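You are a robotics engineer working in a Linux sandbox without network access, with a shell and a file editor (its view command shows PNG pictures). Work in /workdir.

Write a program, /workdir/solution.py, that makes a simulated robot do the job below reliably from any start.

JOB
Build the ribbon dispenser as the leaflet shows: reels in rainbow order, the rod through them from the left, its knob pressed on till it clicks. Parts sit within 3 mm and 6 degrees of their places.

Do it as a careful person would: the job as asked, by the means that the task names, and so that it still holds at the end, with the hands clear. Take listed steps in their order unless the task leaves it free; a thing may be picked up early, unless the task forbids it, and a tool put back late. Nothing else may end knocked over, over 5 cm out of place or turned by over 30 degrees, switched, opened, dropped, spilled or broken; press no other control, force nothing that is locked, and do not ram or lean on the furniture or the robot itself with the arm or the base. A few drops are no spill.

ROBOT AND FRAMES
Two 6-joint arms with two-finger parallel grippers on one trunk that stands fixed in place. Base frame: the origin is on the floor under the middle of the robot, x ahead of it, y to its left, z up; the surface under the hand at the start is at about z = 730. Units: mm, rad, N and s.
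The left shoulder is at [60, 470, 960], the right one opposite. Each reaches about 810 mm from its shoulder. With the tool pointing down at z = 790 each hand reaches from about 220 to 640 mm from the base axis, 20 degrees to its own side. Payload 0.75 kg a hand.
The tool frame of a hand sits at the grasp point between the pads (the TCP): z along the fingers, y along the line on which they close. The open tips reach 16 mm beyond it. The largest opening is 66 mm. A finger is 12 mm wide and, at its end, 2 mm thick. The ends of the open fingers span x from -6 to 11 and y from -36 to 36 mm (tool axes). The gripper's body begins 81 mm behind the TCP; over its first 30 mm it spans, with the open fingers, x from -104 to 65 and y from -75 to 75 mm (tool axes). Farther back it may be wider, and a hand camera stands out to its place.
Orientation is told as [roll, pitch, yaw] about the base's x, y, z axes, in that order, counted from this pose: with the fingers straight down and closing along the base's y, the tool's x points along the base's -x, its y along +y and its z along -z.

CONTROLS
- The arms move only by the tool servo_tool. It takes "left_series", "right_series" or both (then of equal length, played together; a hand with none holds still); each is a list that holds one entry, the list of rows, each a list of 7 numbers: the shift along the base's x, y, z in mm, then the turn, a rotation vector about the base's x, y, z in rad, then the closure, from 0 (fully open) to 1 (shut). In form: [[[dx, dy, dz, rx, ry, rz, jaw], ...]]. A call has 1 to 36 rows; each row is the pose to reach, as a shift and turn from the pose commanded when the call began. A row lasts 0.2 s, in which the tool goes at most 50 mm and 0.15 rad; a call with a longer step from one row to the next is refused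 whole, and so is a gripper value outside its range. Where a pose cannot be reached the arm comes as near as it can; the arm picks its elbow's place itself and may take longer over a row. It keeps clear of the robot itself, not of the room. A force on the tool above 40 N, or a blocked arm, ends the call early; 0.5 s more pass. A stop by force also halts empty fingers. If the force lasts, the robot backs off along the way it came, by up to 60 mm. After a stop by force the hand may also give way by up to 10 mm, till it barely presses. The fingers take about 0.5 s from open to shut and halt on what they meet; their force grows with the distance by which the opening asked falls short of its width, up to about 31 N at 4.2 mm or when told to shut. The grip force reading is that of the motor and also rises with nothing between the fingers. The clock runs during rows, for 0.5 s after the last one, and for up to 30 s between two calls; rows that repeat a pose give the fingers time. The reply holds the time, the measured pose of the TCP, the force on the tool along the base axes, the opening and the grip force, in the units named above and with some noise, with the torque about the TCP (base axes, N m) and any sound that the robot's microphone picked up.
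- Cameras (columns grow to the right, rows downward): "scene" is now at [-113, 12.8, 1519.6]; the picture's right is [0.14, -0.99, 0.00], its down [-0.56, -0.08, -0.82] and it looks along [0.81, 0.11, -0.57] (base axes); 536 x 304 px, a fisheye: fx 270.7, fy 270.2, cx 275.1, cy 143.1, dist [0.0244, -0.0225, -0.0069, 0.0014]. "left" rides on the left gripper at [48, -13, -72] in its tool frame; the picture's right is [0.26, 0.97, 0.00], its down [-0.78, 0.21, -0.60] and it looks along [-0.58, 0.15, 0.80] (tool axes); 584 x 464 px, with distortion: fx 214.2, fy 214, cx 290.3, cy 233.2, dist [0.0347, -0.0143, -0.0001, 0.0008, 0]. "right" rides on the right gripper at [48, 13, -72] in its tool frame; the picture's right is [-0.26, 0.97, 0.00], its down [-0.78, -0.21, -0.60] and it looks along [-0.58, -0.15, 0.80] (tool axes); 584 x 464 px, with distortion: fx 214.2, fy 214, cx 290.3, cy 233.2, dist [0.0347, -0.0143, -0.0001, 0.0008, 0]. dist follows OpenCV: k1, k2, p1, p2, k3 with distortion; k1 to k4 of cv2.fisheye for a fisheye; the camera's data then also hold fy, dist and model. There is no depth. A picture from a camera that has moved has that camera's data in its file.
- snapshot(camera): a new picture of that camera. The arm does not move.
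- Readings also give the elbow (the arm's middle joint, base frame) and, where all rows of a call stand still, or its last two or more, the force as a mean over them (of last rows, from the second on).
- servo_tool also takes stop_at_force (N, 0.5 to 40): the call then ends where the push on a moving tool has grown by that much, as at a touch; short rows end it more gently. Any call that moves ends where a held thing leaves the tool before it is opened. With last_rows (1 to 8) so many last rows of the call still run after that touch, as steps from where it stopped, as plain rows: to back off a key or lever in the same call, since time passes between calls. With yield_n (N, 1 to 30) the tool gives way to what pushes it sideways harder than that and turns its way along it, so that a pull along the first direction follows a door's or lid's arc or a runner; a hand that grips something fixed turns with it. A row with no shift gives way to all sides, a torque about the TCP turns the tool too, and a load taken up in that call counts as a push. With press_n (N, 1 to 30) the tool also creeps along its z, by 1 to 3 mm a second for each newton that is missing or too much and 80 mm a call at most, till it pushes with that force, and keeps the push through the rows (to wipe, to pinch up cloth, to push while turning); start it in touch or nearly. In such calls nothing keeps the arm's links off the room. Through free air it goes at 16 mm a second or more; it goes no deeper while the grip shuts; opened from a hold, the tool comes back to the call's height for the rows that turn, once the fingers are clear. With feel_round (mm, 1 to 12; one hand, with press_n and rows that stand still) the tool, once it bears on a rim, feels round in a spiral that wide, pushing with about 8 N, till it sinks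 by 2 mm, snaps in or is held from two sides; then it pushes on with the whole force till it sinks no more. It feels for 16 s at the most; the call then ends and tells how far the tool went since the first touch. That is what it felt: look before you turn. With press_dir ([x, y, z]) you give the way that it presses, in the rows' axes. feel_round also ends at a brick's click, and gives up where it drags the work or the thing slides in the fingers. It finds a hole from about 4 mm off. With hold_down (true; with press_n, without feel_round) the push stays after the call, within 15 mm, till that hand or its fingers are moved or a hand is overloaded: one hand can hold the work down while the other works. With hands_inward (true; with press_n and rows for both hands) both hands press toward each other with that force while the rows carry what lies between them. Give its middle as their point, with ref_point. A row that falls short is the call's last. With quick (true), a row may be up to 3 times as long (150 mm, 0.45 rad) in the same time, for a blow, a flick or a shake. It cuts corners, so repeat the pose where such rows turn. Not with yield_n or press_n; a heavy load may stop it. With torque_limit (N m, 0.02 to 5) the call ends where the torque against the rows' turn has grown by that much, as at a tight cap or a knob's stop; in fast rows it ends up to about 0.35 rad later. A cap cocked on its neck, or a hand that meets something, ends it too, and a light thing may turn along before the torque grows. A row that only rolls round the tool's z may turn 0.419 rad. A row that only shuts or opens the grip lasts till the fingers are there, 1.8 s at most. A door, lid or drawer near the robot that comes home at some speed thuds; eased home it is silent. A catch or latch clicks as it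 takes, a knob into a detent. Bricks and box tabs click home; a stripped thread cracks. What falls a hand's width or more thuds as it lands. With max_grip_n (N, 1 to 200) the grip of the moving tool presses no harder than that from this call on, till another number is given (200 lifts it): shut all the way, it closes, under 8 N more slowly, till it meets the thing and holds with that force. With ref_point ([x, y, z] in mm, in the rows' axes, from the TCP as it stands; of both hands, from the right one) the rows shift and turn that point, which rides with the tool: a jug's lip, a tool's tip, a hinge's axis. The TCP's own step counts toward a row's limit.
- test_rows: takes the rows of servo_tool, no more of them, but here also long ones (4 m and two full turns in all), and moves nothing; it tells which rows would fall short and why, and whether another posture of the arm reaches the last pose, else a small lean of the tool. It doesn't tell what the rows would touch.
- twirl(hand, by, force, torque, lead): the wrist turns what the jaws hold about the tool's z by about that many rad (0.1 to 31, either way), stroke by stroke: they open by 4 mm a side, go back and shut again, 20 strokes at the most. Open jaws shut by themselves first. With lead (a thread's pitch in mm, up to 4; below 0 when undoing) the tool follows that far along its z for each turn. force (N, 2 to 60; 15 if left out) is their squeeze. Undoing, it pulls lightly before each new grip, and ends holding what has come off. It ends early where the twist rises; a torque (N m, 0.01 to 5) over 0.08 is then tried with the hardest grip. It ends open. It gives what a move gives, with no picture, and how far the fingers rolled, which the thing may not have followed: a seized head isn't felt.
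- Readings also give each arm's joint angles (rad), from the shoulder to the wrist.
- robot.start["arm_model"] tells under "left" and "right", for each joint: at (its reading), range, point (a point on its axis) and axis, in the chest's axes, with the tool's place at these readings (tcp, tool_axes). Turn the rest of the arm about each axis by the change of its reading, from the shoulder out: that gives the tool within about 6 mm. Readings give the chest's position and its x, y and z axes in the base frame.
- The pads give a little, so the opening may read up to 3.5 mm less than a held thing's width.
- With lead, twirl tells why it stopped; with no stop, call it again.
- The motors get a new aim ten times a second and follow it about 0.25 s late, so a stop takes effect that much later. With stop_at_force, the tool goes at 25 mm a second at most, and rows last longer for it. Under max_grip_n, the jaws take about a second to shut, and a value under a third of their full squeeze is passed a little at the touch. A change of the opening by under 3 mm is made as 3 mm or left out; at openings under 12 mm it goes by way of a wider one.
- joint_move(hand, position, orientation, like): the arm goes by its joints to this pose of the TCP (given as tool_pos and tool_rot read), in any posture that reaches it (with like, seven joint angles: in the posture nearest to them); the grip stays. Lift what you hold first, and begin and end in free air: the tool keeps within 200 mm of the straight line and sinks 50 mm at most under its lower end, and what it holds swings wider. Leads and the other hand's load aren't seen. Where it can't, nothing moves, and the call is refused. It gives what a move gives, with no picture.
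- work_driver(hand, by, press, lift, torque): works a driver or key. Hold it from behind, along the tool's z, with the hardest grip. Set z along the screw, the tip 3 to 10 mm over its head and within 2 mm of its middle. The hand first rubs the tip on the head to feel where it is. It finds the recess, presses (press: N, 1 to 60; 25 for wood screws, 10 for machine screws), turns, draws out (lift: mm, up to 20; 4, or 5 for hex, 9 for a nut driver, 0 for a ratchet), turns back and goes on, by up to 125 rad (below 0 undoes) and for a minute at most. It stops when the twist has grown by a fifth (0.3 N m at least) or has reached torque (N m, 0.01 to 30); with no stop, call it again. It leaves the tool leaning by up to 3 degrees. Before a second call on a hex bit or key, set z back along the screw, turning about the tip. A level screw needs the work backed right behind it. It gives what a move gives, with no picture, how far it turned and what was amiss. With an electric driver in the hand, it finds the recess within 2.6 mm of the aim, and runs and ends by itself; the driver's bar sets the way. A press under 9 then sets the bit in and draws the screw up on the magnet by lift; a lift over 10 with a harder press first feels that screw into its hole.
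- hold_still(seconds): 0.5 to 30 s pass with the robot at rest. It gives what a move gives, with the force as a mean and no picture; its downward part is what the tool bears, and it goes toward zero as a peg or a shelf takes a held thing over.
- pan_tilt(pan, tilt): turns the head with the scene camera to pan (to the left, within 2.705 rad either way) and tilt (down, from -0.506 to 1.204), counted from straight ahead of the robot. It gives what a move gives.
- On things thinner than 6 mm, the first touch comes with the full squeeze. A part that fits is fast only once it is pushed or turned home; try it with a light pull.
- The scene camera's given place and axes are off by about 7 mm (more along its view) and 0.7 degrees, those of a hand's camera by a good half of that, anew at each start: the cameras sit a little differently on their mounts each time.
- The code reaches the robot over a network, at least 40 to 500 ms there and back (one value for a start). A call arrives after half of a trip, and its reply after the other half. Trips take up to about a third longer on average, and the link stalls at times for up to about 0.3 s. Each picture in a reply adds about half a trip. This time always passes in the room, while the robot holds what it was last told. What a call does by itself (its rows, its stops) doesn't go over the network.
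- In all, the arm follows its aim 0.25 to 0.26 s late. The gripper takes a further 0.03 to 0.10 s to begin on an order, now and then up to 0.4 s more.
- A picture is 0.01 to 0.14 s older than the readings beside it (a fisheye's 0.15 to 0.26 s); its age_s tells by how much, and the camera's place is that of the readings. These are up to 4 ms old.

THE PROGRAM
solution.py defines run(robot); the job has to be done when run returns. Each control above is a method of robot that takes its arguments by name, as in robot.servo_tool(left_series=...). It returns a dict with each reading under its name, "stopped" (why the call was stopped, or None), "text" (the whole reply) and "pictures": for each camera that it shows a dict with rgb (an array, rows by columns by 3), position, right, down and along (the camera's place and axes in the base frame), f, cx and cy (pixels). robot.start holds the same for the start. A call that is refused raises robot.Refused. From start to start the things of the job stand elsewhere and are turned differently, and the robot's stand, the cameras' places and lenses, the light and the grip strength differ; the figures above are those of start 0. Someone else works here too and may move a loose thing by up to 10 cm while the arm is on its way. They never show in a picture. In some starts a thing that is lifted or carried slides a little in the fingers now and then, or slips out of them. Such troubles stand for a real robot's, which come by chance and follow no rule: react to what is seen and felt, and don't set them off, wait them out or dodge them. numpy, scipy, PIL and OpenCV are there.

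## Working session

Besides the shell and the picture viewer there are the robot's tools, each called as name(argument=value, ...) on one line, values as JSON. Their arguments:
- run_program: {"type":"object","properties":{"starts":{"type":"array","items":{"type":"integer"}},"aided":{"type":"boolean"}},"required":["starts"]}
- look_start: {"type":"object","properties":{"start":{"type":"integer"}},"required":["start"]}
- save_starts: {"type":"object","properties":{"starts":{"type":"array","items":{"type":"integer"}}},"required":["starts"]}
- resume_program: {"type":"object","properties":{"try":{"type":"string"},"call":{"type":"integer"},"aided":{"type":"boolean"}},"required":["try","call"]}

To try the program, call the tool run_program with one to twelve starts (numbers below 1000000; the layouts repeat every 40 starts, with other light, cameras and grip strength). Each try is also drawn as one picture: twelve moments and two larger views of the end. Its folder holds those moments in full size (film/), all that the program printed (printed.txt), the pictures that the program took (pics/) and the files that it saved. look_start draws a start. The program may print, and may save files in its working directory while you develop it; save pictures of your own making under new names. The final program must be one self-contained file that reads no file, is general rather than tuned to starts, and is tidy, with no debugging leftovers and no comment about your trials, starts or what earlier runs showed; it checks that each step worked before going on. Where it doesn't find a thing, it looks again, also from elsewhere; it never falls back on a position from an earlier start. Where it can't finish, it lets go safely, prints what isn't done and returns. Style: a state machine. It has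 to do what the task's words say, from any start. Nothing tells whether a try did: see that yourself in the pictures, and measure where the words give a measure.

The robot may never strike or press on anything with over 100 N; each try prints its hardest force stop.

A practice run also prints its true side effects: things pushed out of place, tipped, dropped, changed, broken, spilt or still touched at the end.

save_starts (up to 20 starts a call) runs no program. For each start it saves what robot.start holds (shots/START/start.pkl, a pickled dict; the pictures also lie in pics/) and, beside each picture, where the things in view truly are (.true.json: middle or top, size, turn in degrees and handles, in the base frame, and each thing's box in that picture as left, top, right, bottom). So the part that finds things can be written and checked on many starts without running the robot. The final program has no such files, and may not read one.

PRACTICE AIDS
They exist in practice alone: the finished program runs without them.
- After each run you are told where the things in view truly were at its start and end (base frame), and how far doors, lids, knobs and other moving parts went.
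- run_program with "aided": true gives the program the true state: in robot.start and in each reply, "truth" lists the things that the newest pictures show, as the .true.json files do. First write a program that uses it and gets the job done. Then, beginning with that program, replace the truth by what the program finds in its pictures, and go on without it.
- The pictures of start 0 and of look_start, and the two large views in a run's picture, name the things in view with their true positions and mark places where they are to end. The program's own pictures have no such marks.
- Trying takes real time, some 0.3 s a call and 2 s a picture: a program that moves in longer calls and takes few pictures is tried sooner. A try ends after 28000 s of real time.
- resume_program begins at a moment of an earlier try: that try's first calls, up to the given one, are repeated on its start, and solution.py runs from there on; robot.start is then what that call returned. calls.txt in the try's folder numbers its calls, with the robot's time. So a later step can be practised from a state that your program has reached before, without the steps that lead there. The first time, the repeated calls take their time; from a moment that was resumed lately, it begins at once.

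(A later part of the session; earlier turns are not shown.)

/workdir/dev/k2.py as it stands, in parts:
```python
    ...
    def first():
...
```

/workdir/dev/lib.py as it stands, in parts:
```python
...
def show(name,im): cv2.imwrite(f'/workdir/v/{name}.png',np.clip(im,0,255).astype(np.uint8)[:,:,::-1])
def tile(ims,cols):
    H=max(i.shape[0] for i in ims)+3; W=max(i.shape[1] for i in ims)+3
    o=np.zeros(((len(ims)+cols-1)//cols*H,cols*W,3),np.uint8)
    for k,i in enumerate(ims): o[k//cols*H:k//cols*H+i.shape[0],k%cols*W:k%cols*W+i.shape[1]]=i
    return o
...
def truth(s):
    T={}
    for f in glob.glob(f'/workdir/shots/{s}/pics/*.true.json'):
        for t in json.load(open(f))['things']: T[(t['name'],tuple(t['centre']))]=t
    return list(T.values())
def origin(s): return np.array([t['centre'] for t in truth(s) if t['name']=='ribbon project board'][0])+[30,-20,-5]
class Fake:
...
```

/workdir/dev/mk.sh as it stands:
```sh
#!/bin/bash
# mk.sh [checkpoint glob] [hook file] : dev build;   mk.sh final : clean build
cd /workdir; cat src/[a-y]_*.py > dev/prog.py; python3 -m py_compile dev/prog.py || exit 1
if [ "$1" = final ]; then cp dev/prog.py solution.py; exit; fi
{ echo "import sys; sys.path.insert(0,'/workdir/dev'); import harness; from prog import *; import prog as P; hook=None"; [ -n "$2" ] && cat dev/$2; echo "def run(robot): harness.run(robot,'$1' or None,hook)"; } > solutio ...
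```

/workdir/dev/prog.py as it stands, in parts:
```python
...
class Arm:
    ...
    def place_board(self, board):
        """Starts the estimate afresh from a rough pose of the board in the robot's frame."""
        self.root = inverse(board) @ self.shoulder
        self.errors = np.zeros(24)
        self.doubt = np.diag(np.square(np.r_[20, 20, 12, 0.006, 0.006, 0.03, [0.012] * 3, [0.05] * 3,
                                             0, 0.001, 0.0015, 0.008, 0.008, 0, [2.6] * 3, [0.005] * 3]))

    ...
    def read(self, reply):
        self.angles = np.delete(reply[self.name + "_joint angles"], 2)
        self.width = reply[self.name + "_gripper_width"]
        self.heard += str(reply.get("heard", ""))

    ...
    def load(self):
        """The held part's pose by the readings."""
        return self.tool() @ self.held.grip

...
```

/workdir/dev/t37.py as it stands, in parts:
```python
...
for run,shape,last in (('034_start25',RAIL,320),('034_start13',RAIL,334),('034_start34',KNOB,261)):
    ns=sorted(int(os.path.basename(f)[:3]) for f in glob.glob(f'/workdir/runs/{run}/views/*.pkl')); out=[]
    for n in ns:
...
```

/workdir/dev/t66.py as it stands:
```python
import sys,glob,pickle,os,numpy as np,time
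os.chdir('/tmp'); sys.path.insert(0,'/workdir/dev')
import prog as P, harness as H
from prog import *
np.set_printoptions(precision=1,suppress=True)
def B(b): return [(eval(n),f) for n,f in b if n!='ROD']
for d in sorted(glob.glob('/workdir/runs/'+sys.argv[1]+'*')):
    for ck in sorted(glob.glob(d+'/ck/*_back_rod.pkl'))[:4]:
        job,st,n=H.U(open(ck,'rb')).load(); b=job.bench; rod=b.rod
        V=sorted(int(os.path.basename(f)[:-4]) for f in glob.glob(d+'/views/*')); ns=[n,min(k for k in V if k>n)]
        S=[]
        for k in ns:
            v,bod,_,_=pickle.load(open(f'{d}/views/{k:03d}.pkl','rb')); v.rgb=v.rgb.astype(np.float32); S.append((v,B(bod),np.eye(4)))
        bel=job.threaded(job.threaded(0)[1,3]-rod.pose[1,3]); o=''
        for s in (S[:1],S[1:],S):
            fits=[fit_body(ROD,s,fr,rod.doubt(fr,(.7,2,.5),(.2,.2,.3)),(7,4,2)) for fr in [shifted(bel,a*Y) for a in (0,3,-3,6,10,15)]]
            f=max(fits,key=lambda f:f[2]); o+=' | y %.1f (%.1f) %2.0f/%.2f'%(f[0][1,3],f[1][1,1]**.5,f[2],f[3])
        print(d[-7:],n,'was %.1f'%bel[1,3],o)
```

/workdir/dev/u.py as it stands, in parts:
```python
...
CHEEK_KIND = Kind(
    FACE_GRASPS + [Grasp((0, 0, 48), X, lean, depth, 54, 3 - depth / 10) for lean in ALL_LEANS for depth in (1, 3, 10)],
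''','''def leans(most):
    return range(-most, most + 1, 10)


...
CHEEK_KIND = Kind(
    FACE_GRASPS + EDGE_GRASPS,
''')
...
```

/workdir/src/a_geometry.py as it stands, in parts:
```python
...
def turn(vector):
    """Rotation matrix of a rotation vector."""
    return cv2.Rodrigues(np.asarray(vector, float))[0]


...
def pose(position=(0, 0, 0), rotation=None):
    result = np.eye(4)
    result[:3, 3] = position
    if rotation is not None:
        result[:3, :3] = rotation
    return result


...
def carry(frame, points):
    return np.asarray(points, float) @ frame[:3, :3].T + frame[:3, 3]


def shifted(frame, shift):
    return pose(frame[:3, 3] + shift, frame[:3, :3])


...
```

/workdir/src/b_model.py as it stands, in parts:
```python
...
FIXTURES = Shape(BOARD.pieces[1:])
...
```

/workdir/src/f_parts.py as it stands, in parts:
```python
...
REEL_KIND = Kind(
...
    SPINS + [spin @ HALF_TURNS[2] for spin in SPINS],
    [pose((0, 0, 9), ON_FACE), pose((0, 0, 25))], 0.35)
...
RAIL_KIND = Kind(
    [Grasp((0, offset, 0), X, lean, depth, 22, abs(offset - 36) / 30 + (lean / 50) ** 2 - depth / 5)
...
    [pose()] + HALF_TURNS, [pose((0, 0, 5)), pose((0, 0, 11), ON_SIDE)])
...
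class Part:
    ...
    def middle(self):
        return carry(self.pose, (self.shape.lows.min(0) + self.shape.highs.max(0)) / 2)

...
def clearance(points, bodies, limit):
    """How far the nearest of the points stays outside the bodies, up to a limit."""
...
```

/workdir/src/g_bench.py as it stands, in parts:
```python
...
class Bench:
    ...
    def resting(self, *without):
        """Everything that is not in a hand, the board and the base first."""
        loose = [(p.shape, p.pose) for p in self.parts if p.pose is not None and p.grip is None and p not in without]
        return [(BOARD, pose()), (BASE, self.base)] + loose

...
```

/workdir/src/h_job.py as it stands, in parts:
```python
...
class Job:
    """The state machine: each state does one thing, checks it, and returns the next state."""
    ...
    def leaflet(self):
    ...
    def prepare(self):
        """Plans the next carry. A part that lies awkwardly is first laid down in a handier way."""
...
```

```bash
cd /workdir; for d in runs/*; do echo -n "$(basename $d):$(find $d -type f | wc -l) "; done; echo; cp solution.py dev/solution_041.py; wc -l dev/o0.txt dev/o1.txt dev/t65.py dev/t66.py; ls src_040 src_037; diff <(cat src_040/*) <(cat src/*) | grep -c '^[<>]'; ls -la dev/*.sh
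```

```text
002_start1:1 004_start0:5 005_start23:4 006_start23:5 007_start0:6 007_start7:6 008_start0:6 009_start0:8 010_start0:35 011_start0:9 012_start0:14 013_start0:16 014_start0:18 015_start0:34 016_start0:16 017_start0:35 018_start0:149 019_start0:58 020_start0:20 021_start0:9 022_start0:19 023_start0:44 024_start0:47 025_start0:11 026_start0:10 027_start0:15 028_start2:180 028_start3:169 028_start9:165 029_start1:141 029_start10:147 029_start11:149 029_start13:156 029_start15:126 029_start18:198 029_start23:204 029_start27:162 029_start39:151 029_start4:155 029_start5:126 029_start6:194 030_start10:8 031_start10:112 032_start27:11 033_start10:11 034_start10:190 034_start12:183 034_start13:196 034_start18:166 034_start20:245 034_start23:180 034_start25:226 034_start27:194 034_start30:196 034_start34:211 034_start38:69 034_start8:177 035_start13:173 035_start14:88 035_start16:295 035_start17:230 035_start18:237 035_start19:248 035_start20:297 035_start21:229 035_start22:229 035_start25:239 035_start34:298 035_start38:248 036_start13:5 037_start13:0 037_start14:0 037_start24:0 037_start26:0 037_start28:0 037_start29:0 037_start31:0 037_start32:0 037_start33:0 037_start34:0 037_start35:0 037_start36:0 038_start32:0 039_start32:0 040_start37:0 040_start40:0 040_start41:0 040_start42:0 040_start43:0 040_start44:0 040_start45:0 040_start46:0 040_start47:0 040_start49:0 040_start51:0 040_start55:0 041_start48:0 
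  36 dev/o0.txt
   4 dev/o1.txt
  40 total
src_037:

src_040:
2145
-rwxr-xr-x 1 agent agent 470 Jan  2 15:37 dev/mk.sh
-rwxr-xr-x 1 agent agent 482 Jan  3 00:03 dev/tq.sh
-rwxr-xr-x 1 agent agent 219 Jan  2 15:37 dev/tr.shwc: dev/t65.py: No such file or directory
wc: dev/t66.py: No such file or directory
cat: 'src_040/*': No such file or directory
```

```bash
cd /workdir; rm -rf runs/0[0-3]*/views; rmdir src_037 src_040; du -sh runs shots v dev pics; cat src/[a-y]_*.py > /tmp/p.py; python3 -m py_compile /tmp/p.py && diff /tmp/p.py solution.py | grep -c '^[<>]'; diff /tmp/p.py solution.py | head -150; ls dev | tr '\n' ' '
```

```text
5.2G	runs
121M	shots
3.9M	v
4.0M	dev
4.0K	pics
79
10d9
< import functools
1124,1130c1123,1124
< def leans(most):
<     return range(-most, most + 1, 10)
< 
< 
< FACE_GRASPS = [Grasp((-15, 0, 39), Y, lean, 6, 10, 0) for lean in leans(60)]  # beside the bore, in which a pad can catch
< EDGE_GRASPS = [Grasp((0, 0, height), X, lean, depth, 54, 3 - depth / 10 + abs(height - 48) / 20)
<                for height in (32, 48, 60) for lean in leans(140) for depth in (-1, 1, 3, 10)]
---
> LEANS, ALL_LEANS = range(-60, 61, 10), range(-90, 91, 10)
> FACE_GRASPS = [Grasp((-15, 0, 39), Y, lean, 6, 10, 0) for lean in LEANS]  # beside the bore, in which a pad can catch
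1132c1126
<     FACE_GRASPS + EDGE_GRASPS,
---
>     FACE_GRASPS + [Grasp((0, 0, 48), X, lean, depth, 54, 3 - depth / 10) for lean in ALL_LEANS for depth in (1, 3, 10)],
1136c1130
<     [Grasp((0, 0, 0), X, lean, depth, 50, 1 - depth / 10) for lean in leans(90) for depth in (4, 7, 10)],
---
>     [Grasp((0, 0, 0), X, lean, depth, 50, 1 - depth / 10) for lean in ALL_LEANS for depth in (4, 7, 10)],
1150c1144
<      for offset in (-36, -12, 12, 33, 48) for lean in leans(50) for depth in (-1, 1, 3.4)],
---
>      for offset in (-36, -12, 12, 33, 48) for lean in range(-50, 51, 10) for depth in (-1, 1, 3.4)],
1262d1255
<         self.options, self.crowding = functools.cache(self.options), functools.cache(self.crowding)
1264,1265c1257,1258
<     def options(self, arm, grasp):
<         """The ways round and the heights of the part in which an arm reaches a grasp on it, cheapest first."""
---
>     def options(self, arm, grip):
>         """The reachable poses of the part for a tool pose on it, cheapest first."""
1267,1269c1260,1261
<         for way, frame in enumerate(self.frames):
<             tool = frame @ grasp.pose
<             cost = max(posture_cost(arm, shifted(tool, shift)) for shift in self.lead)
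---
>         for frame in self.frames:
>             cost = max(posture_cost(arm, shifted(frame @ grip, shift)) for shift in self.lead)
1271,1282c1263,1270
<                 cost += self.preference(tool) if self.preference else 0
<                 found += [(cost + 0.15 * height, way, height) for height in self.heights]
<         return sorted(found)
< 
<     def crowding(self, grasp, way, height):
<         return crowding_cost(shifted(self.frames[way], height * Z) @ grasp.pose, grasp, self.obstacles)
< 
<     def best(self, arm, grasp, bound=np.inf):
<         """The cheapest pose of the part for an arm and a grasp, and its cost."""
<         frame = None
<         for cost, way, height in self.options(arm, grasp):
<             if cost >= bound:
---
>                 cost += self.preference(frame @ grip) if self.preference else 0
>                 found += [(cost + 0.15 * height, shifted(frame, height * Z)) for height in self.heights]
>         return sorted(found, key=lambda option: option[0])
> 
>     def best(self, options, grip, grasp, bound=np.inf):
>         result = (np.inf, None)
>         for cost, frame in options:
>             if cost >= min(result[0], bound):
1284,1287c1272,1274
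<             cost += self.crowding(grasp, way, height)
<             if cost < bound:
<                 frame, bound = shifted(self.frames[way], height * Z), cost
<         return frame, bound
---
>             cost += crowding_cost(frame @ grip, grasp, self.obstacles)
>             result = min(result, (cost, frame), key=lambda option: option[0])
>         return result
1303,1304c1290,1295
<     candidates = [(grasp.cost + source.options(arm, grasp)[0][0] + target.options(arm, grasp)[0][0], arm, grasp)
<                   for arm, grasp in itertools.product(arms, grasps) if source.options(arm, grasp) and target.options(arm, grasp)]
---
>     candidates = []
>     for arm, grasp in itertools.product(arms, grasps):
>         takes = source.options(arm, grasp.pose)
>         leaves = target.options(arm, grasp.pose) if takes else []
>         if leaves:
>             candidates.append((grasp.cost + takes[0][0] + leaves[0][0], arm, grasp, takes, leaves))
1306c1297
<     for least, arm, grasp in sorted(candidates, key=lambda candidate: candidate[0]):
---
>     for least, arm, grasp, takes, leaves in sorted(candidates, key=lambda candidate: candidate[0]):
1309,1313c1300,1305
<         start, take = source.best(arm, grasp, plan.cost - grasp.cost - target.options(arm, grasp)[0][0])
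<         if start is not None:
<             end, leave = target.best(arm, grasp, plan.cost - grasp.cost - take)
<             if end is not None:
<                 plan = Plan(grasp.cost + take + leave, arm, grasp, start, end)
---
>         take, start = source.best(takes, grasp.pose, grasp, plan.cost - grasp.cost - leaves[0][0])
>         if start is None:
>             continue
>         leave, end = target.best(leaves, grasp.pose, grasp, plan.cost - grasp.cost - take)
>         if grasp.cost + take + leave < plan.cost:
>             plan = Plan(grasp.cost + take + leave, arm, grasp, start, end)
1835,1836c1827
<             grasp = copy.copy(part.grasp)
<             grasp.pose = inverse(part.grip)
---
>             grip = inverse(part.grip)
1838c1829
<                 end, _ = station.best(arm, grasp)
---
>                 end = station.best(station.options(arm, grip), grip, part.grasp)[1]
__pycache__ arm.pkl base0.py body.pkl bound.pkl crop.py e1.py ed.py em.py ex2.py ex3.py ex4.py fing.pkl fing.py fr.py harness.py k1.py k10.py k11.py k12.py k13.py k2.py k3.py k4.py k5.py k6.py k7.py k8.py k9.py kin0.py lg.py lib.py loc0.py loc5.pkl loc5b.pkl mk.sh mont.py o0.txt o1.txt ov.py prog.py refine.py sm.py so.py so2.py solution_041.py sweep.py t1.py t10.py t11.py t12.py t13.py t14.py t15.py t16.py t17.py t18.py t19.py t2.py t20.py t21.py t22.py t23.py t24.py t25.py t26.py t26_0.pkl t26_0.txt t26_1.pkl t26_1.txt t27.py t28.py t3.py t30.py t31.py t32.py t33.py t34.py t35.py t36.py t37.py t38.py t39.py t4.py t40.py t41.py t42.py t43.py t44.py t45.py t46.py t47.py t48.py t49.py t5.py t6.py t7.py t8.py t9.py tq.sh tr.sh trace.txt u.py 
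```

```bash
cd /workdir; du -s runs/* | sort -n | tail -4; du -sh runs/035_start20/*; find runs -name '*.pkl' -delete; du -sh runs
```

```text
240796	runs/034_start13
240872	runs/034_start27
241376	runs/034_start30
306804	runs/034_start20
12K	runs/035_start20/calls.txt
86M	runs/035_start20/ck
1.3M	runs/035_start20/film.png
3.4M	runs/035_start20/fits.pkl
832K	runs/035_start20/log.pkl
4.0K	runs/035_start20/printed.txt
104K	runs/035_start20/prog.py.txt
4.0K	runs/035_start20/solution.py
56K	runs/035_start20/stiff.txt
128K	runs/035_start20/trace.txt
93M	runs
```

```bash
cd /workdir/dev; cat > h70.py <<'EOF'
def hook(job,state):
    import numpy as np
    L=harness.L; real=L.r; seed=int(abs(real.start['left_tool_pos'][0]*1000+real.start['right_tool_pos'][1]*10)+real.start['pictures']['scene']['rgb'].sum()%1000)
    rng=np.random.default_rng(seed); dropped=set(); armed=[False]
    class R:
        start=real.start; Refused=real.Refused
        def __getattr__(s,n): return getattr(real,n)
        def servo_tool(s,**k):
            arm=job.arm; key=arm and arm.name+'_series'
            if armed[0] and arm.held is not None and list(k)==[key] and len(k[key][0])>8:
                armed[0]=False; dropped.add(id(arm.held)); rows=k[key][0]; n=int(rng.integers(3,min(len(rows)-3,22)))
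                rows=[list(r) for r in rows[:n+3]]
                for r in rows[n:]: r[6]=max(0,1-(arm.held.grasp.width+14)/66)
                rows+=[rows[-1]]*3+[rows[-1][:6]+[1]]*4
                r=real.servo_tool(**{key:[rows]}); r['stopped']='TEST DROP of %s in row %d'%(arm.held.name,n); return r
            return real.servo_tool(**k)
    L.r=R()
    rg=P.Job.review_grip
    def review_grip(j):
        s=rg(j); armed[0]=id(j.part) not in dropped and any(w in j.part.name for w in WHICH); return s
    P.Job.review_grip=review_grip
    fin=P.Job.finish
    def finish(j):
        if j.task is not None and not j.task.done and j.task in j.tasks and j.part.grip is None and (j.part.kind is REEL_KIND or j.part is j.bench.knob or ONLY):
            P.print('GIVE UP',j.part.name); j.tasks.remove(j.task); return j.choose
        return fin(j)
    P.Job.finish=finish
    lf=P.Job.leaflet
    if ONLY: P.Job.leaflet=lambda j: lf(j)[:ONLY]
    job.most=4
WHICH=('reel','rod','knob','rail'); ONLY=0
EOF
cat > t51.py <<'EOF'
import glob,re,sys,numpy as np
for d in sorted(sum((glob.glob('/workdir/runs/'+a+'*') for a in sys.argv[1:]),[])):
    try: T=open(d+'/trace.txt').read().split('\n')
    except Exception: continue
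    on=False; o=''
    for l in T:
        w=l.split()
        if len(w)<3: continue
        if w[2]=='STATE':
            if on: o+=' => '+w[3][:7]+' |'
            on=w[3]=='press_knob'; first=None
        elif on and w[2]=='force':
            a=[float(x) for x in re.findall(r'-?\d+\.?\d*',l.split('[array',1)[1])]
            if first is None: first=a
            o+=' L%.0f,%.0f,%.0f R%.0f'%(a[0]-first[0],a[1]-first[1],a[2]-first[2],a[4]-first[4]) if a is not first else ' 1st'
            o+=';'
        elif on and w[2]=='SOUND': o+=' SNAP'
        elif on and w[2]=='STOPPED': o+=' STOP-'+w[7][1]
    if o: print(d.split('/')[-1],o)
EOF
cat > t65.py <<'EOF'
from lib import *
import collections
rng=np.random.default_rng(int(sys.argv[1])); tally=collections.defaultdict(lambda:[0,0,0,0]); kinds=sys.argv[3]
def solve_(job):
    o=[]
    for i in range(5):
        try: job.prepare()
        except Interrupted as e: return None
        o.append(job.plan.cost)
        if job.delivery!=job.set_down: return o
        job.part.pose=job.plan.end
t0=time.time()
while time.time()-t0<float(sys.argv[2]):
    s=int(rng.integers(40)); O=origin(s); job=Job(Fake(s)); b=job.bench
    for a in b.arms: a.place_board(pose(O))
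    job.tasks=job.leaflet()
    r=[t for t in truth(s) if t['name']=='tie rail'][0]
    b.rail.pose=pose(np.array(r['centre'])-O,turn([0,0,np.radians(r['yaw']+90)]))
    pick=dict(zip('crdkt',[rng.integers(2),2+rng.integers(6),8,9,10])); pick=[pick[k] for k in kinds]
    for i,t in enumerate(job.tasks):
        p=t.part; job.task,job.part=t,p
        if i in pick:
            home=p.middle(); p.pose=t.place; goal=p.middle()+(150*Y if p is b.rod else 0)
            for k,rest in enumerate(p.kind.rests):
                if (p.kind is CHEEK_KIND and k!=1) or (p.kind is RAIL_KIND and k): continue
                for _ in range(200):
                    yaw=rng.uniform(0,6.3); p.pose=pose(rotation=turn(yaw*Z))@rest
                    m=home+rng.uniform()*(goal-home)+np.r_[rng.normal(0,45 if p.kind.round else 25,2),0]
                    p.pose=shifted(p.pose,(m-p.middle())*[1,1,0]); up=0
                    others=[(FIXTURES,pose())]+b.resting(p)[1:]
                    def hit(): return clearance(carry(p.pose,p.skin),others,2)<0.3 or any(clearance(carry(f,sh.corners),[(p.shape,p.pose)],2)<0.3 for sh,f in others)
                    while up<18 and hit(): p.pose=shifted(p.pose,Z); up+=1
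                    if up==0 or (up<18 and not p.kind.round and k==(p.kind is CHEEK_KIND) and rng.uniform()<.3): break
                else: continue
                m=p.middle(); fr=p.pose; t1=time.time(); res=solve_(job); key=(p.name[-4:],k); tally[key][0]+=1; tally[key][1]+=res is None; tally[key][2]+=res is not None and len(res)>1; tally[key][3]=max(tally[key][3],round(time.time()-t1))
                if res is None: print('FAIL',s,O[:2].astype(int),p.name,k,m.round(),'up',up,'yaw %.0f'%np.degrees(yaw),'first' if p.pose is fr else 'later',flush=True)
        p.pose=t.place
for k,v in sorted(tally.items()): print(k,v)
EOF
cat t42.py; ./mk.sh "" h70.py
```

```text
from lib import *
def desc(job):
    t=time.time()
    try: job.prepare()
    except Interrupted as e: return 'FAIL'
    pl=job.plan
    return '%s%s %s%.1f %.0fs'%(job.delivery.__name__[:4],pl.end[:2,3].astype(int) if job.delivery==job.set_down else '',pl.arm.name[0],pl.cost,time.time()-t)
for s in range(int(sys.argv[1]),40,2):
    O=origin(s); job=Job(Fake(s)); b=job.bench
    for a in b.arms: a.place_board(pose(O))
    job.tasks=job.leaflet(); o=''
    r=[t for t in truth(s) if t['name']=='tie rail'][0]
    b.rail.pose=pose(np.array(r['centre'])-O,turn([0,0,np.radians(r['yaw']+90)]))
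    for t in job.tasks[:2]:
        job.task,job.part=t,t.part
        o+=' | '+desc(job)
        if job.delivery==job.set_down: t.part.pose=job.plan.end; o+=' > '+desc(job)
        t.part.pose=t.place
    print(s,O[:2].astype(int),len(b.free_places(t.part)),o,flush=True)
```

run_program(starts=[0,11,6,3])

```text
start 0: the program ran to its end; ended at 3162 s after 904 calls; force stops 0; side effects: rd knob on the floor; picture: runs/042_start0/film.png
truly, at the start (base frame, mm): end cheek middle [575.0, 260.0, 777.0], turned -90.0 degrees; end cheek middle [575.0, 180.0, 777.0], turned -90.0 degrees; red satin reel middle [575.0, -290.0, 763.0], turned 9.0 degrees; orange satin reel middle [475.0, -350.0, 763.0], turned 10.0 degrees; yellow satin reel middle [475.0, -230.0, 763.0], turned 15.0 degrees; green satin reel middle [575.0, -230.0, 763.0], turned 11.0 degrees; blue satin reel middle [475.0, -290.0, 763.0], turned 12.0 degrees; purple satin reel middle [575.0, -350.0, 763.0], turned 7.0 degrees; reel rod middle [404.0, 217.0, 753.0], turned 0.0 degrees; tie rail middle [396.0, -19.0, 741.0], turned 73.0 degrees; rod knob middle [371.0, -290.0, 747.0], turned 180.0 degrees; ribbon project board middle [470.0, -30.0, 741.0], turned -90.0 degrees; dispenser base middle [500.0, -50.0, 752.0], turned -90.0 degrees; folded yellow t-shirt middle [505.0, -554.0, 761.0], turned -89.0 degrees; folded yellow t-shirt middle [515.0, -550.0, 740.0], turned -91.0 degrees
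truly, at the end (base frame, mm): end cheek middle [499.0, 26.0, 781.0], turned -90.0 degrees; end cheek middle [498.0, -127.0, 781.0], turned -90.0 degrees; red satin reel middle [574.0, -312.0, 755.0], turned 85.0 degrees; orange satin reel middle [507.0, -346.0, 755.0], turned 98.0 degrees; yellow satin reel middle [474.0, -230.0, 763.0], turned 180.0 degrees; green satin reel middle [552.0, -53.0, 756.0], turned -99.0 degrees; blue satin reel middle [499.0, -84.0, 779.0], turned 180.0 degrees; purple satin reel middle [499.0, -107.0, 779.0], turned 180.0 degrees; reel rod middle [498.0, -45.0, 778.0], turned -180.0 degrees; tie rail middle [476.0, -58.0, 819.0], turned 85.0 degrees; folded yellow t-shirt middle [505.0, -554.0, 761.0], turned -89.0 degrees; folded yellow t-shirt middle [515.0, -550.0, 740.0], turned -91.0 degrees
TEST DROP of red reel in row 7
the red reel is nowhere to be seen
GIVE UP red reel
TEST DROP of orange reel in row 13
no grasp is found for the orange reel
no grasp is found for the orange reel
no grasp is found for the orange reel
no grasp is found for the orange reel
GIVE UP orange reel
no grasp is found for the yellow reel
no grasp is found for the yellow reel
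no grasp is found for the yellow reel
no grasp is found for the yellow reel
no grasp is found for the yellow reel
GIVE UP yellow reel
TEST DROP of green reel in row 14
the green reel is nowhere to be seen
GIVE UP green reel
TEST DROP of blue reel in row 17
TEST DROP of purple reel in row 6
TEST DROP of rod in row 5
TEST DROP of knob in row 14
the knob is nowhere to be seen
GIVE UP knob
the tie rail is not between the fingers
TEST DROP of tie rail in row 20
no grasp is found for the tie rail
no grasp is found for the tie rail
no grasp is found for the tie rail
not done: tie rail

start 11: the program ran to its end; ended at 3722 s after 1195 calls; force stops 0; side effects: none; picture: runs/042_start11/film.png
truly, at the start (base frame, mm): end cheek middle [525.0, 310.0, 777.0], turned -90.0 degrees; end cheek middle [525.0, 230.0, 777.0], turned -90.0 degrees; red satin reel middle [525.0, -240.0, 763.0], turned 10.0 degrees; orange satin reel middle [425.0, -300.0, 763.0], turned 11.0 degrees; yellow satin reel middle [425.0, -180.0, 763.0], turned 17.0 degrees; green satin reel middle [525.0, -180.0, 763.0], turned 13.0 degrees; blue satin reel middle [425.0, -240.0, 763.0], turned 14.0 degrees; purple satin reel middle [525.0, -300.0, 763.0], turned 8.0 degrees; reel rod middle [354.0, 267.0, 753.0], turned 0.0 degrees; tie rail middle [315.0, -128.0, 741.0], turned -48.0 degrees; rod knob middle [321.0, -240.0, 747.0], turned 180.0 degrees; ribbon project board middle [420.0, 20.0, 741.0], turned -90.0 degrees; dispenser base middle [450.0, 0.0, 752.0], turned -90.0 degrees; folded yellow t-shirt middle [455.0, -505.0, 761.0], turned -89.0 degrees; folded yellow t-shirt middle [465.0, -500.0, 740.0], turned -91.0 degrees
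truly, at the end (base frame, mm): end cheek middle [450.0, 77.0, 781.0], turned -90.0 degrees; end cheek middle [450.0, -76.0, 781.0], turned -90.0 degrees; red satin reel middle [529.0, -263.0, 754.0], turned 102.0 degrees; orange satin reel middle [475.0, -168.0, 761.0], turned -163.0 degrees; yellow satin reel middle [425.0, -180.0, 763.0], turned 0.0 degrees; green satin reel middle [536.0, -209.0, 758.0], turned 145.0 degrees; blue satin reel middle [425.0, -267.0, 757.0], turned 90.0 degrees; purple satin reel middle [548.0, -3.0, 745.0], turned -11.0 degrees; reel rod middle [449.0, 4.0, 778.0], turned 0.0 degrees; tie rail middle [450.0, 1.0, 819.0], turned 90.0 degrees; rod knob middle [449.0, -92.0, 778.0], turned -180.0 degrees; folded yellow t-shirt middle [455.0, -505.0, 761.0], turned -89.0 degrees; folded yellow t-shirt middle [465.0, -500.0, 740.0], turned -91.0 degrees
TEST DROP of red reel in row 8
the red reel is nowhere to be seen
GIVE UP red reel
TEST DROP of orange reel in row 21
no grasp is found for the orange reel
no grasp is found for the orange reel
no grasp is found for the orange reel
no grasp is found for the orange reel
GIVE UP orange reel
no grasp is found for the yellow reel
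no grasp is found for the yellow reel
no grasp is found for the yellow reel
no grasp is found for the yellow reel
no grasp is found for the yellow reel
GIVE UP yellow reel
the green reel is not between the fingers
TEST DROP of green reel in row 4
the green reel is nowhere to be seen
GIVE UP green reel
TEST DROP of blue reel in row 3
the blue reel is nowhere to be seen
GIVE UP blue reel
TEST DROP of purple reel in row 21
no grasp is found for the purple reel
no grasp is found for the purple reel
no grasp is found for the purple reel
no grasp is found for the purple reel
GIVE UP purple reel
TEST DROP of rod in row 8
TEST DROP of knob in row 7
the knob does not go in
the knob has slid in the fingers
the knob has slid in the fingers
TEST DROP of tie rail in row 9
the dispenser is built

start 6: the program ran to its end; ended at 2562 s after 748 calls; force stops 0; side effects: none; picture: runs/042_start6/film.png
truly, at the start (base frame, mm): end cheek middle [625.0, 210.0, 777.0], turned -90.0 degrees; end cheek middle [625.0, 130.0, 777.0], turned -90.0 degrees; red satin reel middle [625.0, -340.0, 763.0], turned 10.0 degrees; orange satin reel middle [525.0, -400.0, 763.0], turned 11.0 degrees; yellow satin reel middle [525.0, -280.0, 763.0], turned 17.0 degrees; green satin reel middle [625.0, -280.0, 763.0], turned 12.0 degrees; blue satin reel middle [525.0, -340.0, 763.0], turned 13.0 degrees; purple satin reel middle [625.0, -400.0, 763.0], turned 8.0 degrees; reel rod middle [454.0, 167.0, 753.0], turned 0.0 degrees; tie rail middle [413.0, -120.0, 741.0], turned 29.0 degrees; rod knob middle [421.0, -340.0, 747.0], turned 180.0 degrees; dispenser base middle [550.0, -100.0, 752.0], turned -90.0 degrees; ribbon project board middle [520.0, -80.0,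 741.0], turned -90.0 degrees; folded yellow t-shirt middle [555.0, -605.0, 761.0], turned -89.0 degrees; folded yellow t-shirt middle [565.0, -601.0, 740.0], turned -91.0 degrees
truly, at the end (base frame, mm): 
TEST DROP of red reel in row 12
no grasp is found for the red reel
no grasp is found for the red reel
no grasp is found for the red reel
no grasp is found for the red reel
GIVE UP red reel
TEST DROP of orange reel in row 3
no grasp is found for the orange reel
no grasp is found for the orange reel
no grasp is found for the orange reel
no grasp is found for the orange reel
GIVE UP orange reel
no grasp is found for the yellow reel
no grasp is found for the yellow reel
no grasp is found for the yellow reel
no grasp is found for the yellow reel
no grasp is found for the yellow reel
GIVE UP yellow reel
TEST DROP of green reel in row 11
no grasp is found for the green reel
no grasp is found for the green reel
no grasp is found for the green reel
no grasp is found for the green reel
GIVE UP green reel
TEST DROP of blue reel in row 10
the blue reel is nowhere to be seen
GIVE UP blue reel
TEST DROP of purple reel in row 9
TEST DROP of rod in row 6
the rod is not seen to sit as it should
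TEST DROP of knob in row 18
the knob is not where it was
the knob is not between the fingers
the knob is not between the fingers
the knob is not between the fingers
GIVE UP knob
TEST DROP of tie rail in row 20
the dispenser is built

start 3: the program ran to its end; ended at 2624 s after 758 calls; force stops 0; side effects: none; picture: runs/042_start3/film.png
truly, at the start (base frame, mm): end cheek middle [475.0, 210.0, 777.0], turned -90.0 degrees; end cheek middle [475.0, 130.0, 777.0], turned -90.0 degrees; red satin reel middle [475.0, -340.0, 763.0], turned 10.0 degrees; orange satin reel middle [375.0, -400.0, 763.0], turned 11.0 degrees; yellow satin reel middle [375.0, -280.0, 763.0], turned 17.0 degrees; green satin reel middle [475.0, -280.0, 763.0], turned 13.0 degrees; blue satin reel middle [375.0, -340.0, 763.0], turned 13.0 degrees; purple satin reel middle [475.0, -400.0, 763.0], turned 8.0 degrees; reel rod middle [304.0, 167.0, 753.0], turned 0.0 degrees; tie rail middle [263.0, -199.0, 741.0], turned -33.0 degrees; rod knob middle [271.0, -340.0, 747.0], turned 180.0 degrees; dispenser base middle [400.0, -100.0, 752.0], turned -90.0 degrees; ribbon project board middle [370.0, -80.0, 741.0], turned -90.0 degrees; folded yellow t-shirt middle [405.0, -605.0, 761.0], turned -89.0 degrees; folded yellow t-shirt middle [415.0, -601.0, 740.0], turned -91.0 degrees; yellow t-shirt middle [717.0, -559.0, 766.0], its own corners (two of the hem, then the upper outer ends) [[796.0, -555.0, 735.0], [724.0, -563.0, 735.0], [668.0, -461.0, 735.0], [772.0, -636.0, 735.0]], the middle of its top edge [633.0, -536.0, 739.0], 20% lying open
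truly, at the end (base frame, mm): end cheek middle [234.0, 194.0, 763.0], turned -109.0 degrees; end cheek middle [399.0, -177.0, 782.0], turned -90.0 degrees; red satin reel middle [231.0, 179.0, 762.0], turned -25.0 degrees; orange satin reel middle [426.0, -303.0, 745.0], turned -99.0 degrees; yellow satin reel middle [375.0, -279.0, 763.0], turned 180.0 degrees; green satin reel middle [403.0, -146.0, 777.0], turned 75.0 degrees; blue satin reel middle [452.0, -103.0, 756.0], turned -93.0 degrees; purple satin reel middle [473.0, -303.0, 759.0], turned -80.0 degrees; reel rod middle [238.0, 200.0, 761.0], turned -27.0 degrees; tie rail middle [263.0, -198.0, 741.0], turned -33.0 degrees; rod knob middle [270.0, -339.0, 747.0], turned 180.0 degrees; folded yellow t-shirt middle [405.0, -605.0, 761.0], turned -89.0 degrees; folded yellow t-shirt middle [415.0, -601.0, 740.0], turned -91.0 degrees; dispenser base middle [399.0, -98.0, 752.0], turned -90.0 degrees; ribbon project board middle [370.0, -79.0, 741.0], turned -90.0 degrees
TEST DROP of red reel in row 6
TEST DROP of orange reel in row 14
no grasp is found for the orange reel
no grasp is found for the orange reel
no grasp is found for the orange reel
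no grasp is found for the orange reel
GIVE UP orange reel
no grasp is found for the yellow reel
no grasp is found for the yellow reel
no grasp is found for the yellow reel
no grasp is found for the yellow reel
no grasp is found for the yellow reel
GIVE UP yellow reel
TEST DROP of green reel in row 15
the green reel is nowhere to be seen
GIVE UP green reel
TEST DROP of blue reel in row 21
the blue reel is nowhere to be seen
GIVE UP blue reel
TEST DROP of purple reel in row 11
the purple reel is nowhere to be seen
GIVE UP purple reel
TEST DROP of rod in row 5
the rod has met a reel
the rod has slid in the fingers
the rod is not where it was set down
no grasp is found for the rod
not done: rod, knob, tie rail
```

```bash
cd /workdir/dev; du -sh ../runs; ls ../runs/042_start0/ck | tr '\n' ' ' | cut -c1-1500; grep -n "PRINT\|spot" ../runs/042_start3/trace.txt | head -60 | cut -c1-150
```

```text
2.0G	../runs
000_find_kit.pkl 000_survey.pkl 032_choose.pkl 032_prepare.pkl 032_take.pkl 040_review_grip.pkl 041_set_down.pkl 046_release.pkl 049_check.pkl 050_choose.pkl 050_prepare.pkl 050_take.pkl 060_review_grip.pkl 061_seat_cheek.pkl 068_release.pkl 071_check.pkl 072_choose.pkl 072_prepare.pkl 072_take.pkl 081_review_grip.pkl 082_seat_cheek.pkl 089_release.pkl 092_check.pkl 093_choose.pkl 093_inspect.pkl 102_choose.pkl 102_prepare.pkl 102_take.pkl 110_review_grip.pkl 111_lay_reel.pkl 112_recover.pkl 115_find.pkl 211_choose.pkl 211_finish.pkl 211_prepare.pkl 211_take.pkl 220_review_grip.pkl 221_lay_reel.pkl 222_recover.pkl 225_find.pkl 235_prepare.pkl 235_recover.pkl 236_find.pkl 245_prepare.pkl 245_recover.pkl 246_find.pkl 255_prepare.pkl 255_recover.pkl 256_find.pkl 265_prepare.pkl 265_recover.pkl 266_choose.pkl 266_finish.pkl 266_prepare.pkl 266_recover.pkl 267_find.pkl 276_prepare.pkl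 276_recover.pkl 277_find.pkl 286_prepare.pkl 286_recover.pkl 287_find.pkl 296_prepare.pkl 296_recover.pkl 297_find.pkl 306_prepare.pkl 306_recover.pkl 307_choose.pkl 307_finish.pkl 307_prepare.pkl 307_take.pkl 315_review_grip.pkl 316_lay_reel.pkl 317_recover.pkl 320_find.pkl 433_choose.pkl 433_finish.pkl 433_prepare.pkl 433_take.pkl 441_review_grip.pkl 442_lay_reel.pkl 443_recover.pkl 446_find.pkl 461_prepare.pkl 461_take.pkl 469_review_grip.pkl 470_lay_reel.pkl 475_release.pkl 478_check.pkl 479_choose.pkl 479_prepare.pkl 479_take.pkl 486_review_grip.pkl 487_lay_reel.pkl 488_recover.pkl 491_find.pkl 
55: 32  103 spot tie rail True 12 [-136.7  -98.7    5.1] [-0.8  0.6  0. ]
111: 34  115 spot cheek True 1 [ 75.2 230.   41.3] [ 0.  1. -0.]
177: 56  163 spot cheek True 1 [-105.2   90.4   41.4] [ 0.  1. -0.]
252: 77  211 spot cheek True 1 [ 75.2 310.   41.4] [ 0.  1. -0.]
341:104  277 spot red reel True 1 [  75.  -240.1   29. ] [-0. -1. -0.]
365:111  290 PRINT TEST DROP of red reel in row 6
385:117  301 spot red reel True 1 [  76.5 -239.9   25.1] [ 0.  1. -0.]
423:124  321 spot red reel True 4 [  75.2 -239.5   26.6] [-0. -1.  0.]
433:127  341 spot red reel True 1 [  75.1 -239.5   28.4] [-0. -1. -0.]
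506:147  388 spot orange reel True 1 [ -24.9 -300.    27.3] [ 0. -1. -0.]
529:154  404 PRINT TEST DROP of orange reel in row 14
545:160  415 spot orange reel True 1 [ -24.7 -179.9   27.5] [ 0.  1. -0.]
564:167  433 spot orange reel True 4 [ -24.9 -179.9   27.3] [ 0.  1. -0.]
582:167  433 PRINT no grasp is found for the orange reel
597:170  469 spot orange reel True 1 [ -26.6 -179.6   27.9] [0. 1. 0.]
616:177  487 spot orange reel True 4 [ -24.9 -179.9   27.3] [ 0.  1. -0.]
634:177  487 PRINT no grasp is found for the orange reel
650:180  523 spot orange reel True 1 [ -26.7 -179.5   27.9] [0. 1. 0.]
671:187  541 spot orange reel True 4 [ -24.9 -179.9   27.3] [ 0.  1. -0.]
689:187  541 PRINT no grasp is found for the orange reel
704:190  577 spot orange reel True 1 [ -26.7 -179.5   28.1] [0. 1. 0.]
726:197  595 spot orange reel True 4 [ -24.9 -179.9   27.3] [ 0.  1. -0.]
744:197  595 PRINT no grasp is found for the orange reel
748:198  627 PRINT GIVE UP orange reel
773:198  627 PRINT no grasp is found for the yellow reel
788:201  663 spot yellow reel True 1 [ -25.5 -179.6   28. ] [0. 1. 0.]
807:208  681 spot yellow reel True 4 [ -24.9 -179.8   27.4] [0. 1. 0.]
831:208  681 PRINT no grasp is found for the yellow reel
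847:211  717 spot yellow reel True 1 [ -24.4 -179.9   26.9] [0. 1. 0.]
865:218  735 spot yellow reel True 4 [ -24.8 -179.9   27.3] [0. 1. 0.]
889:218  735 PRINT no grasp is found for the yellow reel
904:221  771 spot yellow reel True 1 [ -26.7 -179.6   28.2] [0. 1. 0.]
925:228  789 spot yellow reel True 4 [ -24.9 -179.9   27.3] [ 0.  1. -0.]
949:228  789 PRINT no grasp is found for the yellow reel
963:231  825 spot yellow reel True 1 [ -25.7 -179.6   28.3] [0. 1. 0.]
983:238  842 spot yellow reel True 4 [ -24.9 -179.9   27.3] [ 0.  1. -0.]
1007:238  842 PRINT no grasp is found for the yellow reel
1011:239  874 PRINT GIVE UP yellow reel
1022:242  885 spot green reel True 1 [  75.  -180.1   28.2] [-0. -1. -0.]
1047:250  900 PRINT TEST DROP of green reel in row 15
1064:256  913 spot green reel False 1 False False
1077:258  918 spot green reel False 1 False False
1090:260  926 spot green reel False 1 False False
1104:262  931 spot green reel False 1 False False
1116:264  936 spot green reel False 1 False False
1128:266  943 spot green reel False 1 False False
1139:268  946 spot green reel False 1 False False
1152:270  953 spot green reel False 1 False False
1166:272  959 spot green reel False 1 False False
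1178:275  973 spot green reel False 1 False False
1189:277  978 spot green reel False 1 False False
1204:280  990 spot green reel False 1 False False
1217:282  995 spot green reel False 1 False False
1229:285 1004 spot green reel False 1 False False
1240:287 1009 spot green reel False 1 False False
1253:290 1023 spot green reel False 1 False False
1265:292 1028 spot green reel False 1 False False
1276:294 1034 spot green reel False 1 False False
1287:296 1038 spot green reel False 1 False False
1301:298 1046 spot green reel False 1 False False
```

```bash
cd /workdir/dev; cat t30.py; cat ov.py
```

```text
from lib import *
def say(*a): pass
seen=set()
def desc(job):
    t=time.time()
    try: job.prepare()
    except Interrupted as e: return 'FAIL'
    pl=job.plan; T=pl.end@pl.grasp.pose
    return '%s %s%.1f off%d lean%d/%d %.0fs'%(job.delivery.__name__[:6],pl.arm.name[0],pl.cost,pl.grasp.pose[1,3],np.degrees(np.arcsin(T[1,2])),np.degrees(np.arcsin(T[0,2])),time.time()-t)
for s in range(int(sys.argv[1]),40,2):
    O=origin(s); new=tuple(O) not in seen; seen.add(tuple(O)); job=Job(Fake(s)); b=job.bench
    for a in b.arms: a.place_board(pose(O))
    job.tasks=job.leaflet(); o=''
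    r=[t for t in truth(s) if t['name']=='tie rail'][0]
    b.rail.pose=pose(np.array(r['centre'])-O,turn([0,0,np.radians(r['yaw']+90)]))
    for t in job.tasks:
        job.task,job.part=t,t.part
        if t.part is b.rail or (new and t.part in(b.rod,b.knob)):
            o+=' | '+desc(job)
            if job.delivery==job.set_down: t.part.pose=job.plan.end; o+=' > '+desc(job)
        t.part.pose=t.place
        if new and t.part is b.rod:
            st=Station(b.rod,t.place,b.obstacles(b.rod)); o+=' back %.1f'%plan_carry(st,st,[b.left],BACKING_POSES).cost
    print(s,O[:2].astype(int),o,flush=True)
# ov.py run out scale cols half  n[:x,y,z] ...   crops of logged views with the last fit of each drawn
from lib import *
sys.path.insert(0,'/workdir/dev'); import prog
run=sorted(glob.glob(f'/workdir/runs/{sys.argv[1]}*'))[-1]; s=float(sys.argv[3]); cols=int(sys.argv[4]); half=int(sys.argv[5]); ims=[]
F=pickle.load(open(run+'/fits.pkl','rb'))
def B(b): return [(eval(n),f) for n,f in b]
for a in sys.argv[6:]:
    raw=a.endswith('r'); a=a.rstrip('r'); n=int(a.split(':')[0]); v,b,prior,cov=pickle.load(open(f'{run}/views/{n:03d}.pkl','rb')); v.rgb=v.rgb.astype(np.float32)
    fs=[f for f in F if any(x[0]==n for x in f[2])]; sets=[]; c=None
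    if fs:
        f=max(fs,key=lambda f:f[6][2]); _,bb,car=[x for x in f[2] if x[0]==n][0]; fr=car@f[6][0]; c=fr[:3,3]; b=[(f[1],fr)]+bb
        sets=[edge_traces(v,[0],B(b),2,2.0),edge_traces(v,[1,2],B(b),2,3.0)]
    else: sets=[edge_traces(v,[0,1],B(b),2),grid_traces(v,B(b),2)]
    if ':' in a: c=[float(x) for x in a.split(':')[1].split(',')]
    im=overlay(v,[] if raw else sets,around(v,c,half) if half and c is not None else None,s,.75); cv2.putText(im,str(n),(3,14),0,.5,(0,255,255)); ims.append(im)
show(sys.argv[2],tile(ims,cols))
```

```bash
cd /workdir/dev; export OMP_NUM_THREADS=1 OPENBLAS_NUM_THREADS=1; for d in ../runs/042*; do echo $d; grep "TEST DROP" $d/trace.txt | grep PRINT | cut -c1-70; done; cat > t70.py <<'EOF'
from lib import *
sys.path.insert(0,'/workdir/dev'); import prog, re
ims=[]
for d in sorted(glob.glob('/workdir/runs/042*')):
    V=sorted(int(os.path.basename(f)[:-4]) for f in glob.glob(d+'/views/*'))
    for l in open(d+'/trace.txt'):
        if 'PRINT TEST DROP' in l and 'reel' in l:
            n=int(l.split()[0]); k=[v for v in V if v>n][0]
            v=pickle.load(open(f'{d}/views/{k:03d}.pkl','rb'))[0]
            im=np.ascontiguousarray((255*(v.rgb[::-1,::-1]/255)**.75).astype(np.uint8)[122:342,172:412]); cv2.putText(im,d[-2:]+' %d '%k+l.split()[6],(3,14),0,.5,(0,255,255)); ims.append(im)
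show('a',tile(ims,5))
EOF
python3 t70.py
```

```text
../runs/042_start0
112  312 PRINT TEST DROP of red reel in row 7
222  668 PRINT TEST DROP of orange reel in row 13
317 1164 PRINT TEST DROP of green reel in row 14
443 1633 PRINT TEST DROP of blue reel in row 17
488 1754 PRINT TEST DROP of purple reel in row 6
608 2160 PRINT TEST DROP of rod in row 5
668 2303 PRINT TEST DROP of knob in row 14
861 3001 PRINT TEST DROP of tie rail in row 20
../runs/042_start11
114  298 PRINT TEST DROP of red reel in row 8
226  658 PRINT TEST DROP of orange reel in row 21
340 1196 PRINT TEST DROP of green reel in row 4
454 1577 PRINT TEST DROP of blue reel in row 3
567 1961 PRINT TEST DROP of purple reel in row 21
751 2744 PRINT TEST DROP of rod in row 8
814 2897 PRINT TEST DROP of knob in row 7
1145 3606 PRINT TEST DROP of tie rail in row 9
../runs/042_start3
111  290 PRINT TEST DROP of red reel in row 6
154  404 PRINT TEST DROP of orange reel in row 14
250  900 PRINT TEST DROP of green reel in row 15
365 1268 PRINT TEST DROP of blue reel in row 21
485 1698 PRINT TEST DROP of purple reel in row 11
607 2110 PRINT TEST DROP of rod in row 5
../runs/042_start6
136  380 PRINT TEST DROP of red reel in row 12
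175  617 PRINT TEST DROP of orange reel in row 3
272 1118 PRINT TEST DROP of green reel in row 11
356 1456 PRINT TEST DROP of blue reel in row 10
460 1806 PRINT TEST DROP of purple reel in row 9
504 1923 PRINT TEST DROP of rod in row 6
608 2193 PRINT TEST DROP of knob in row 18
695 2451 PRINT TEST DROP of tie rail in row 20
```

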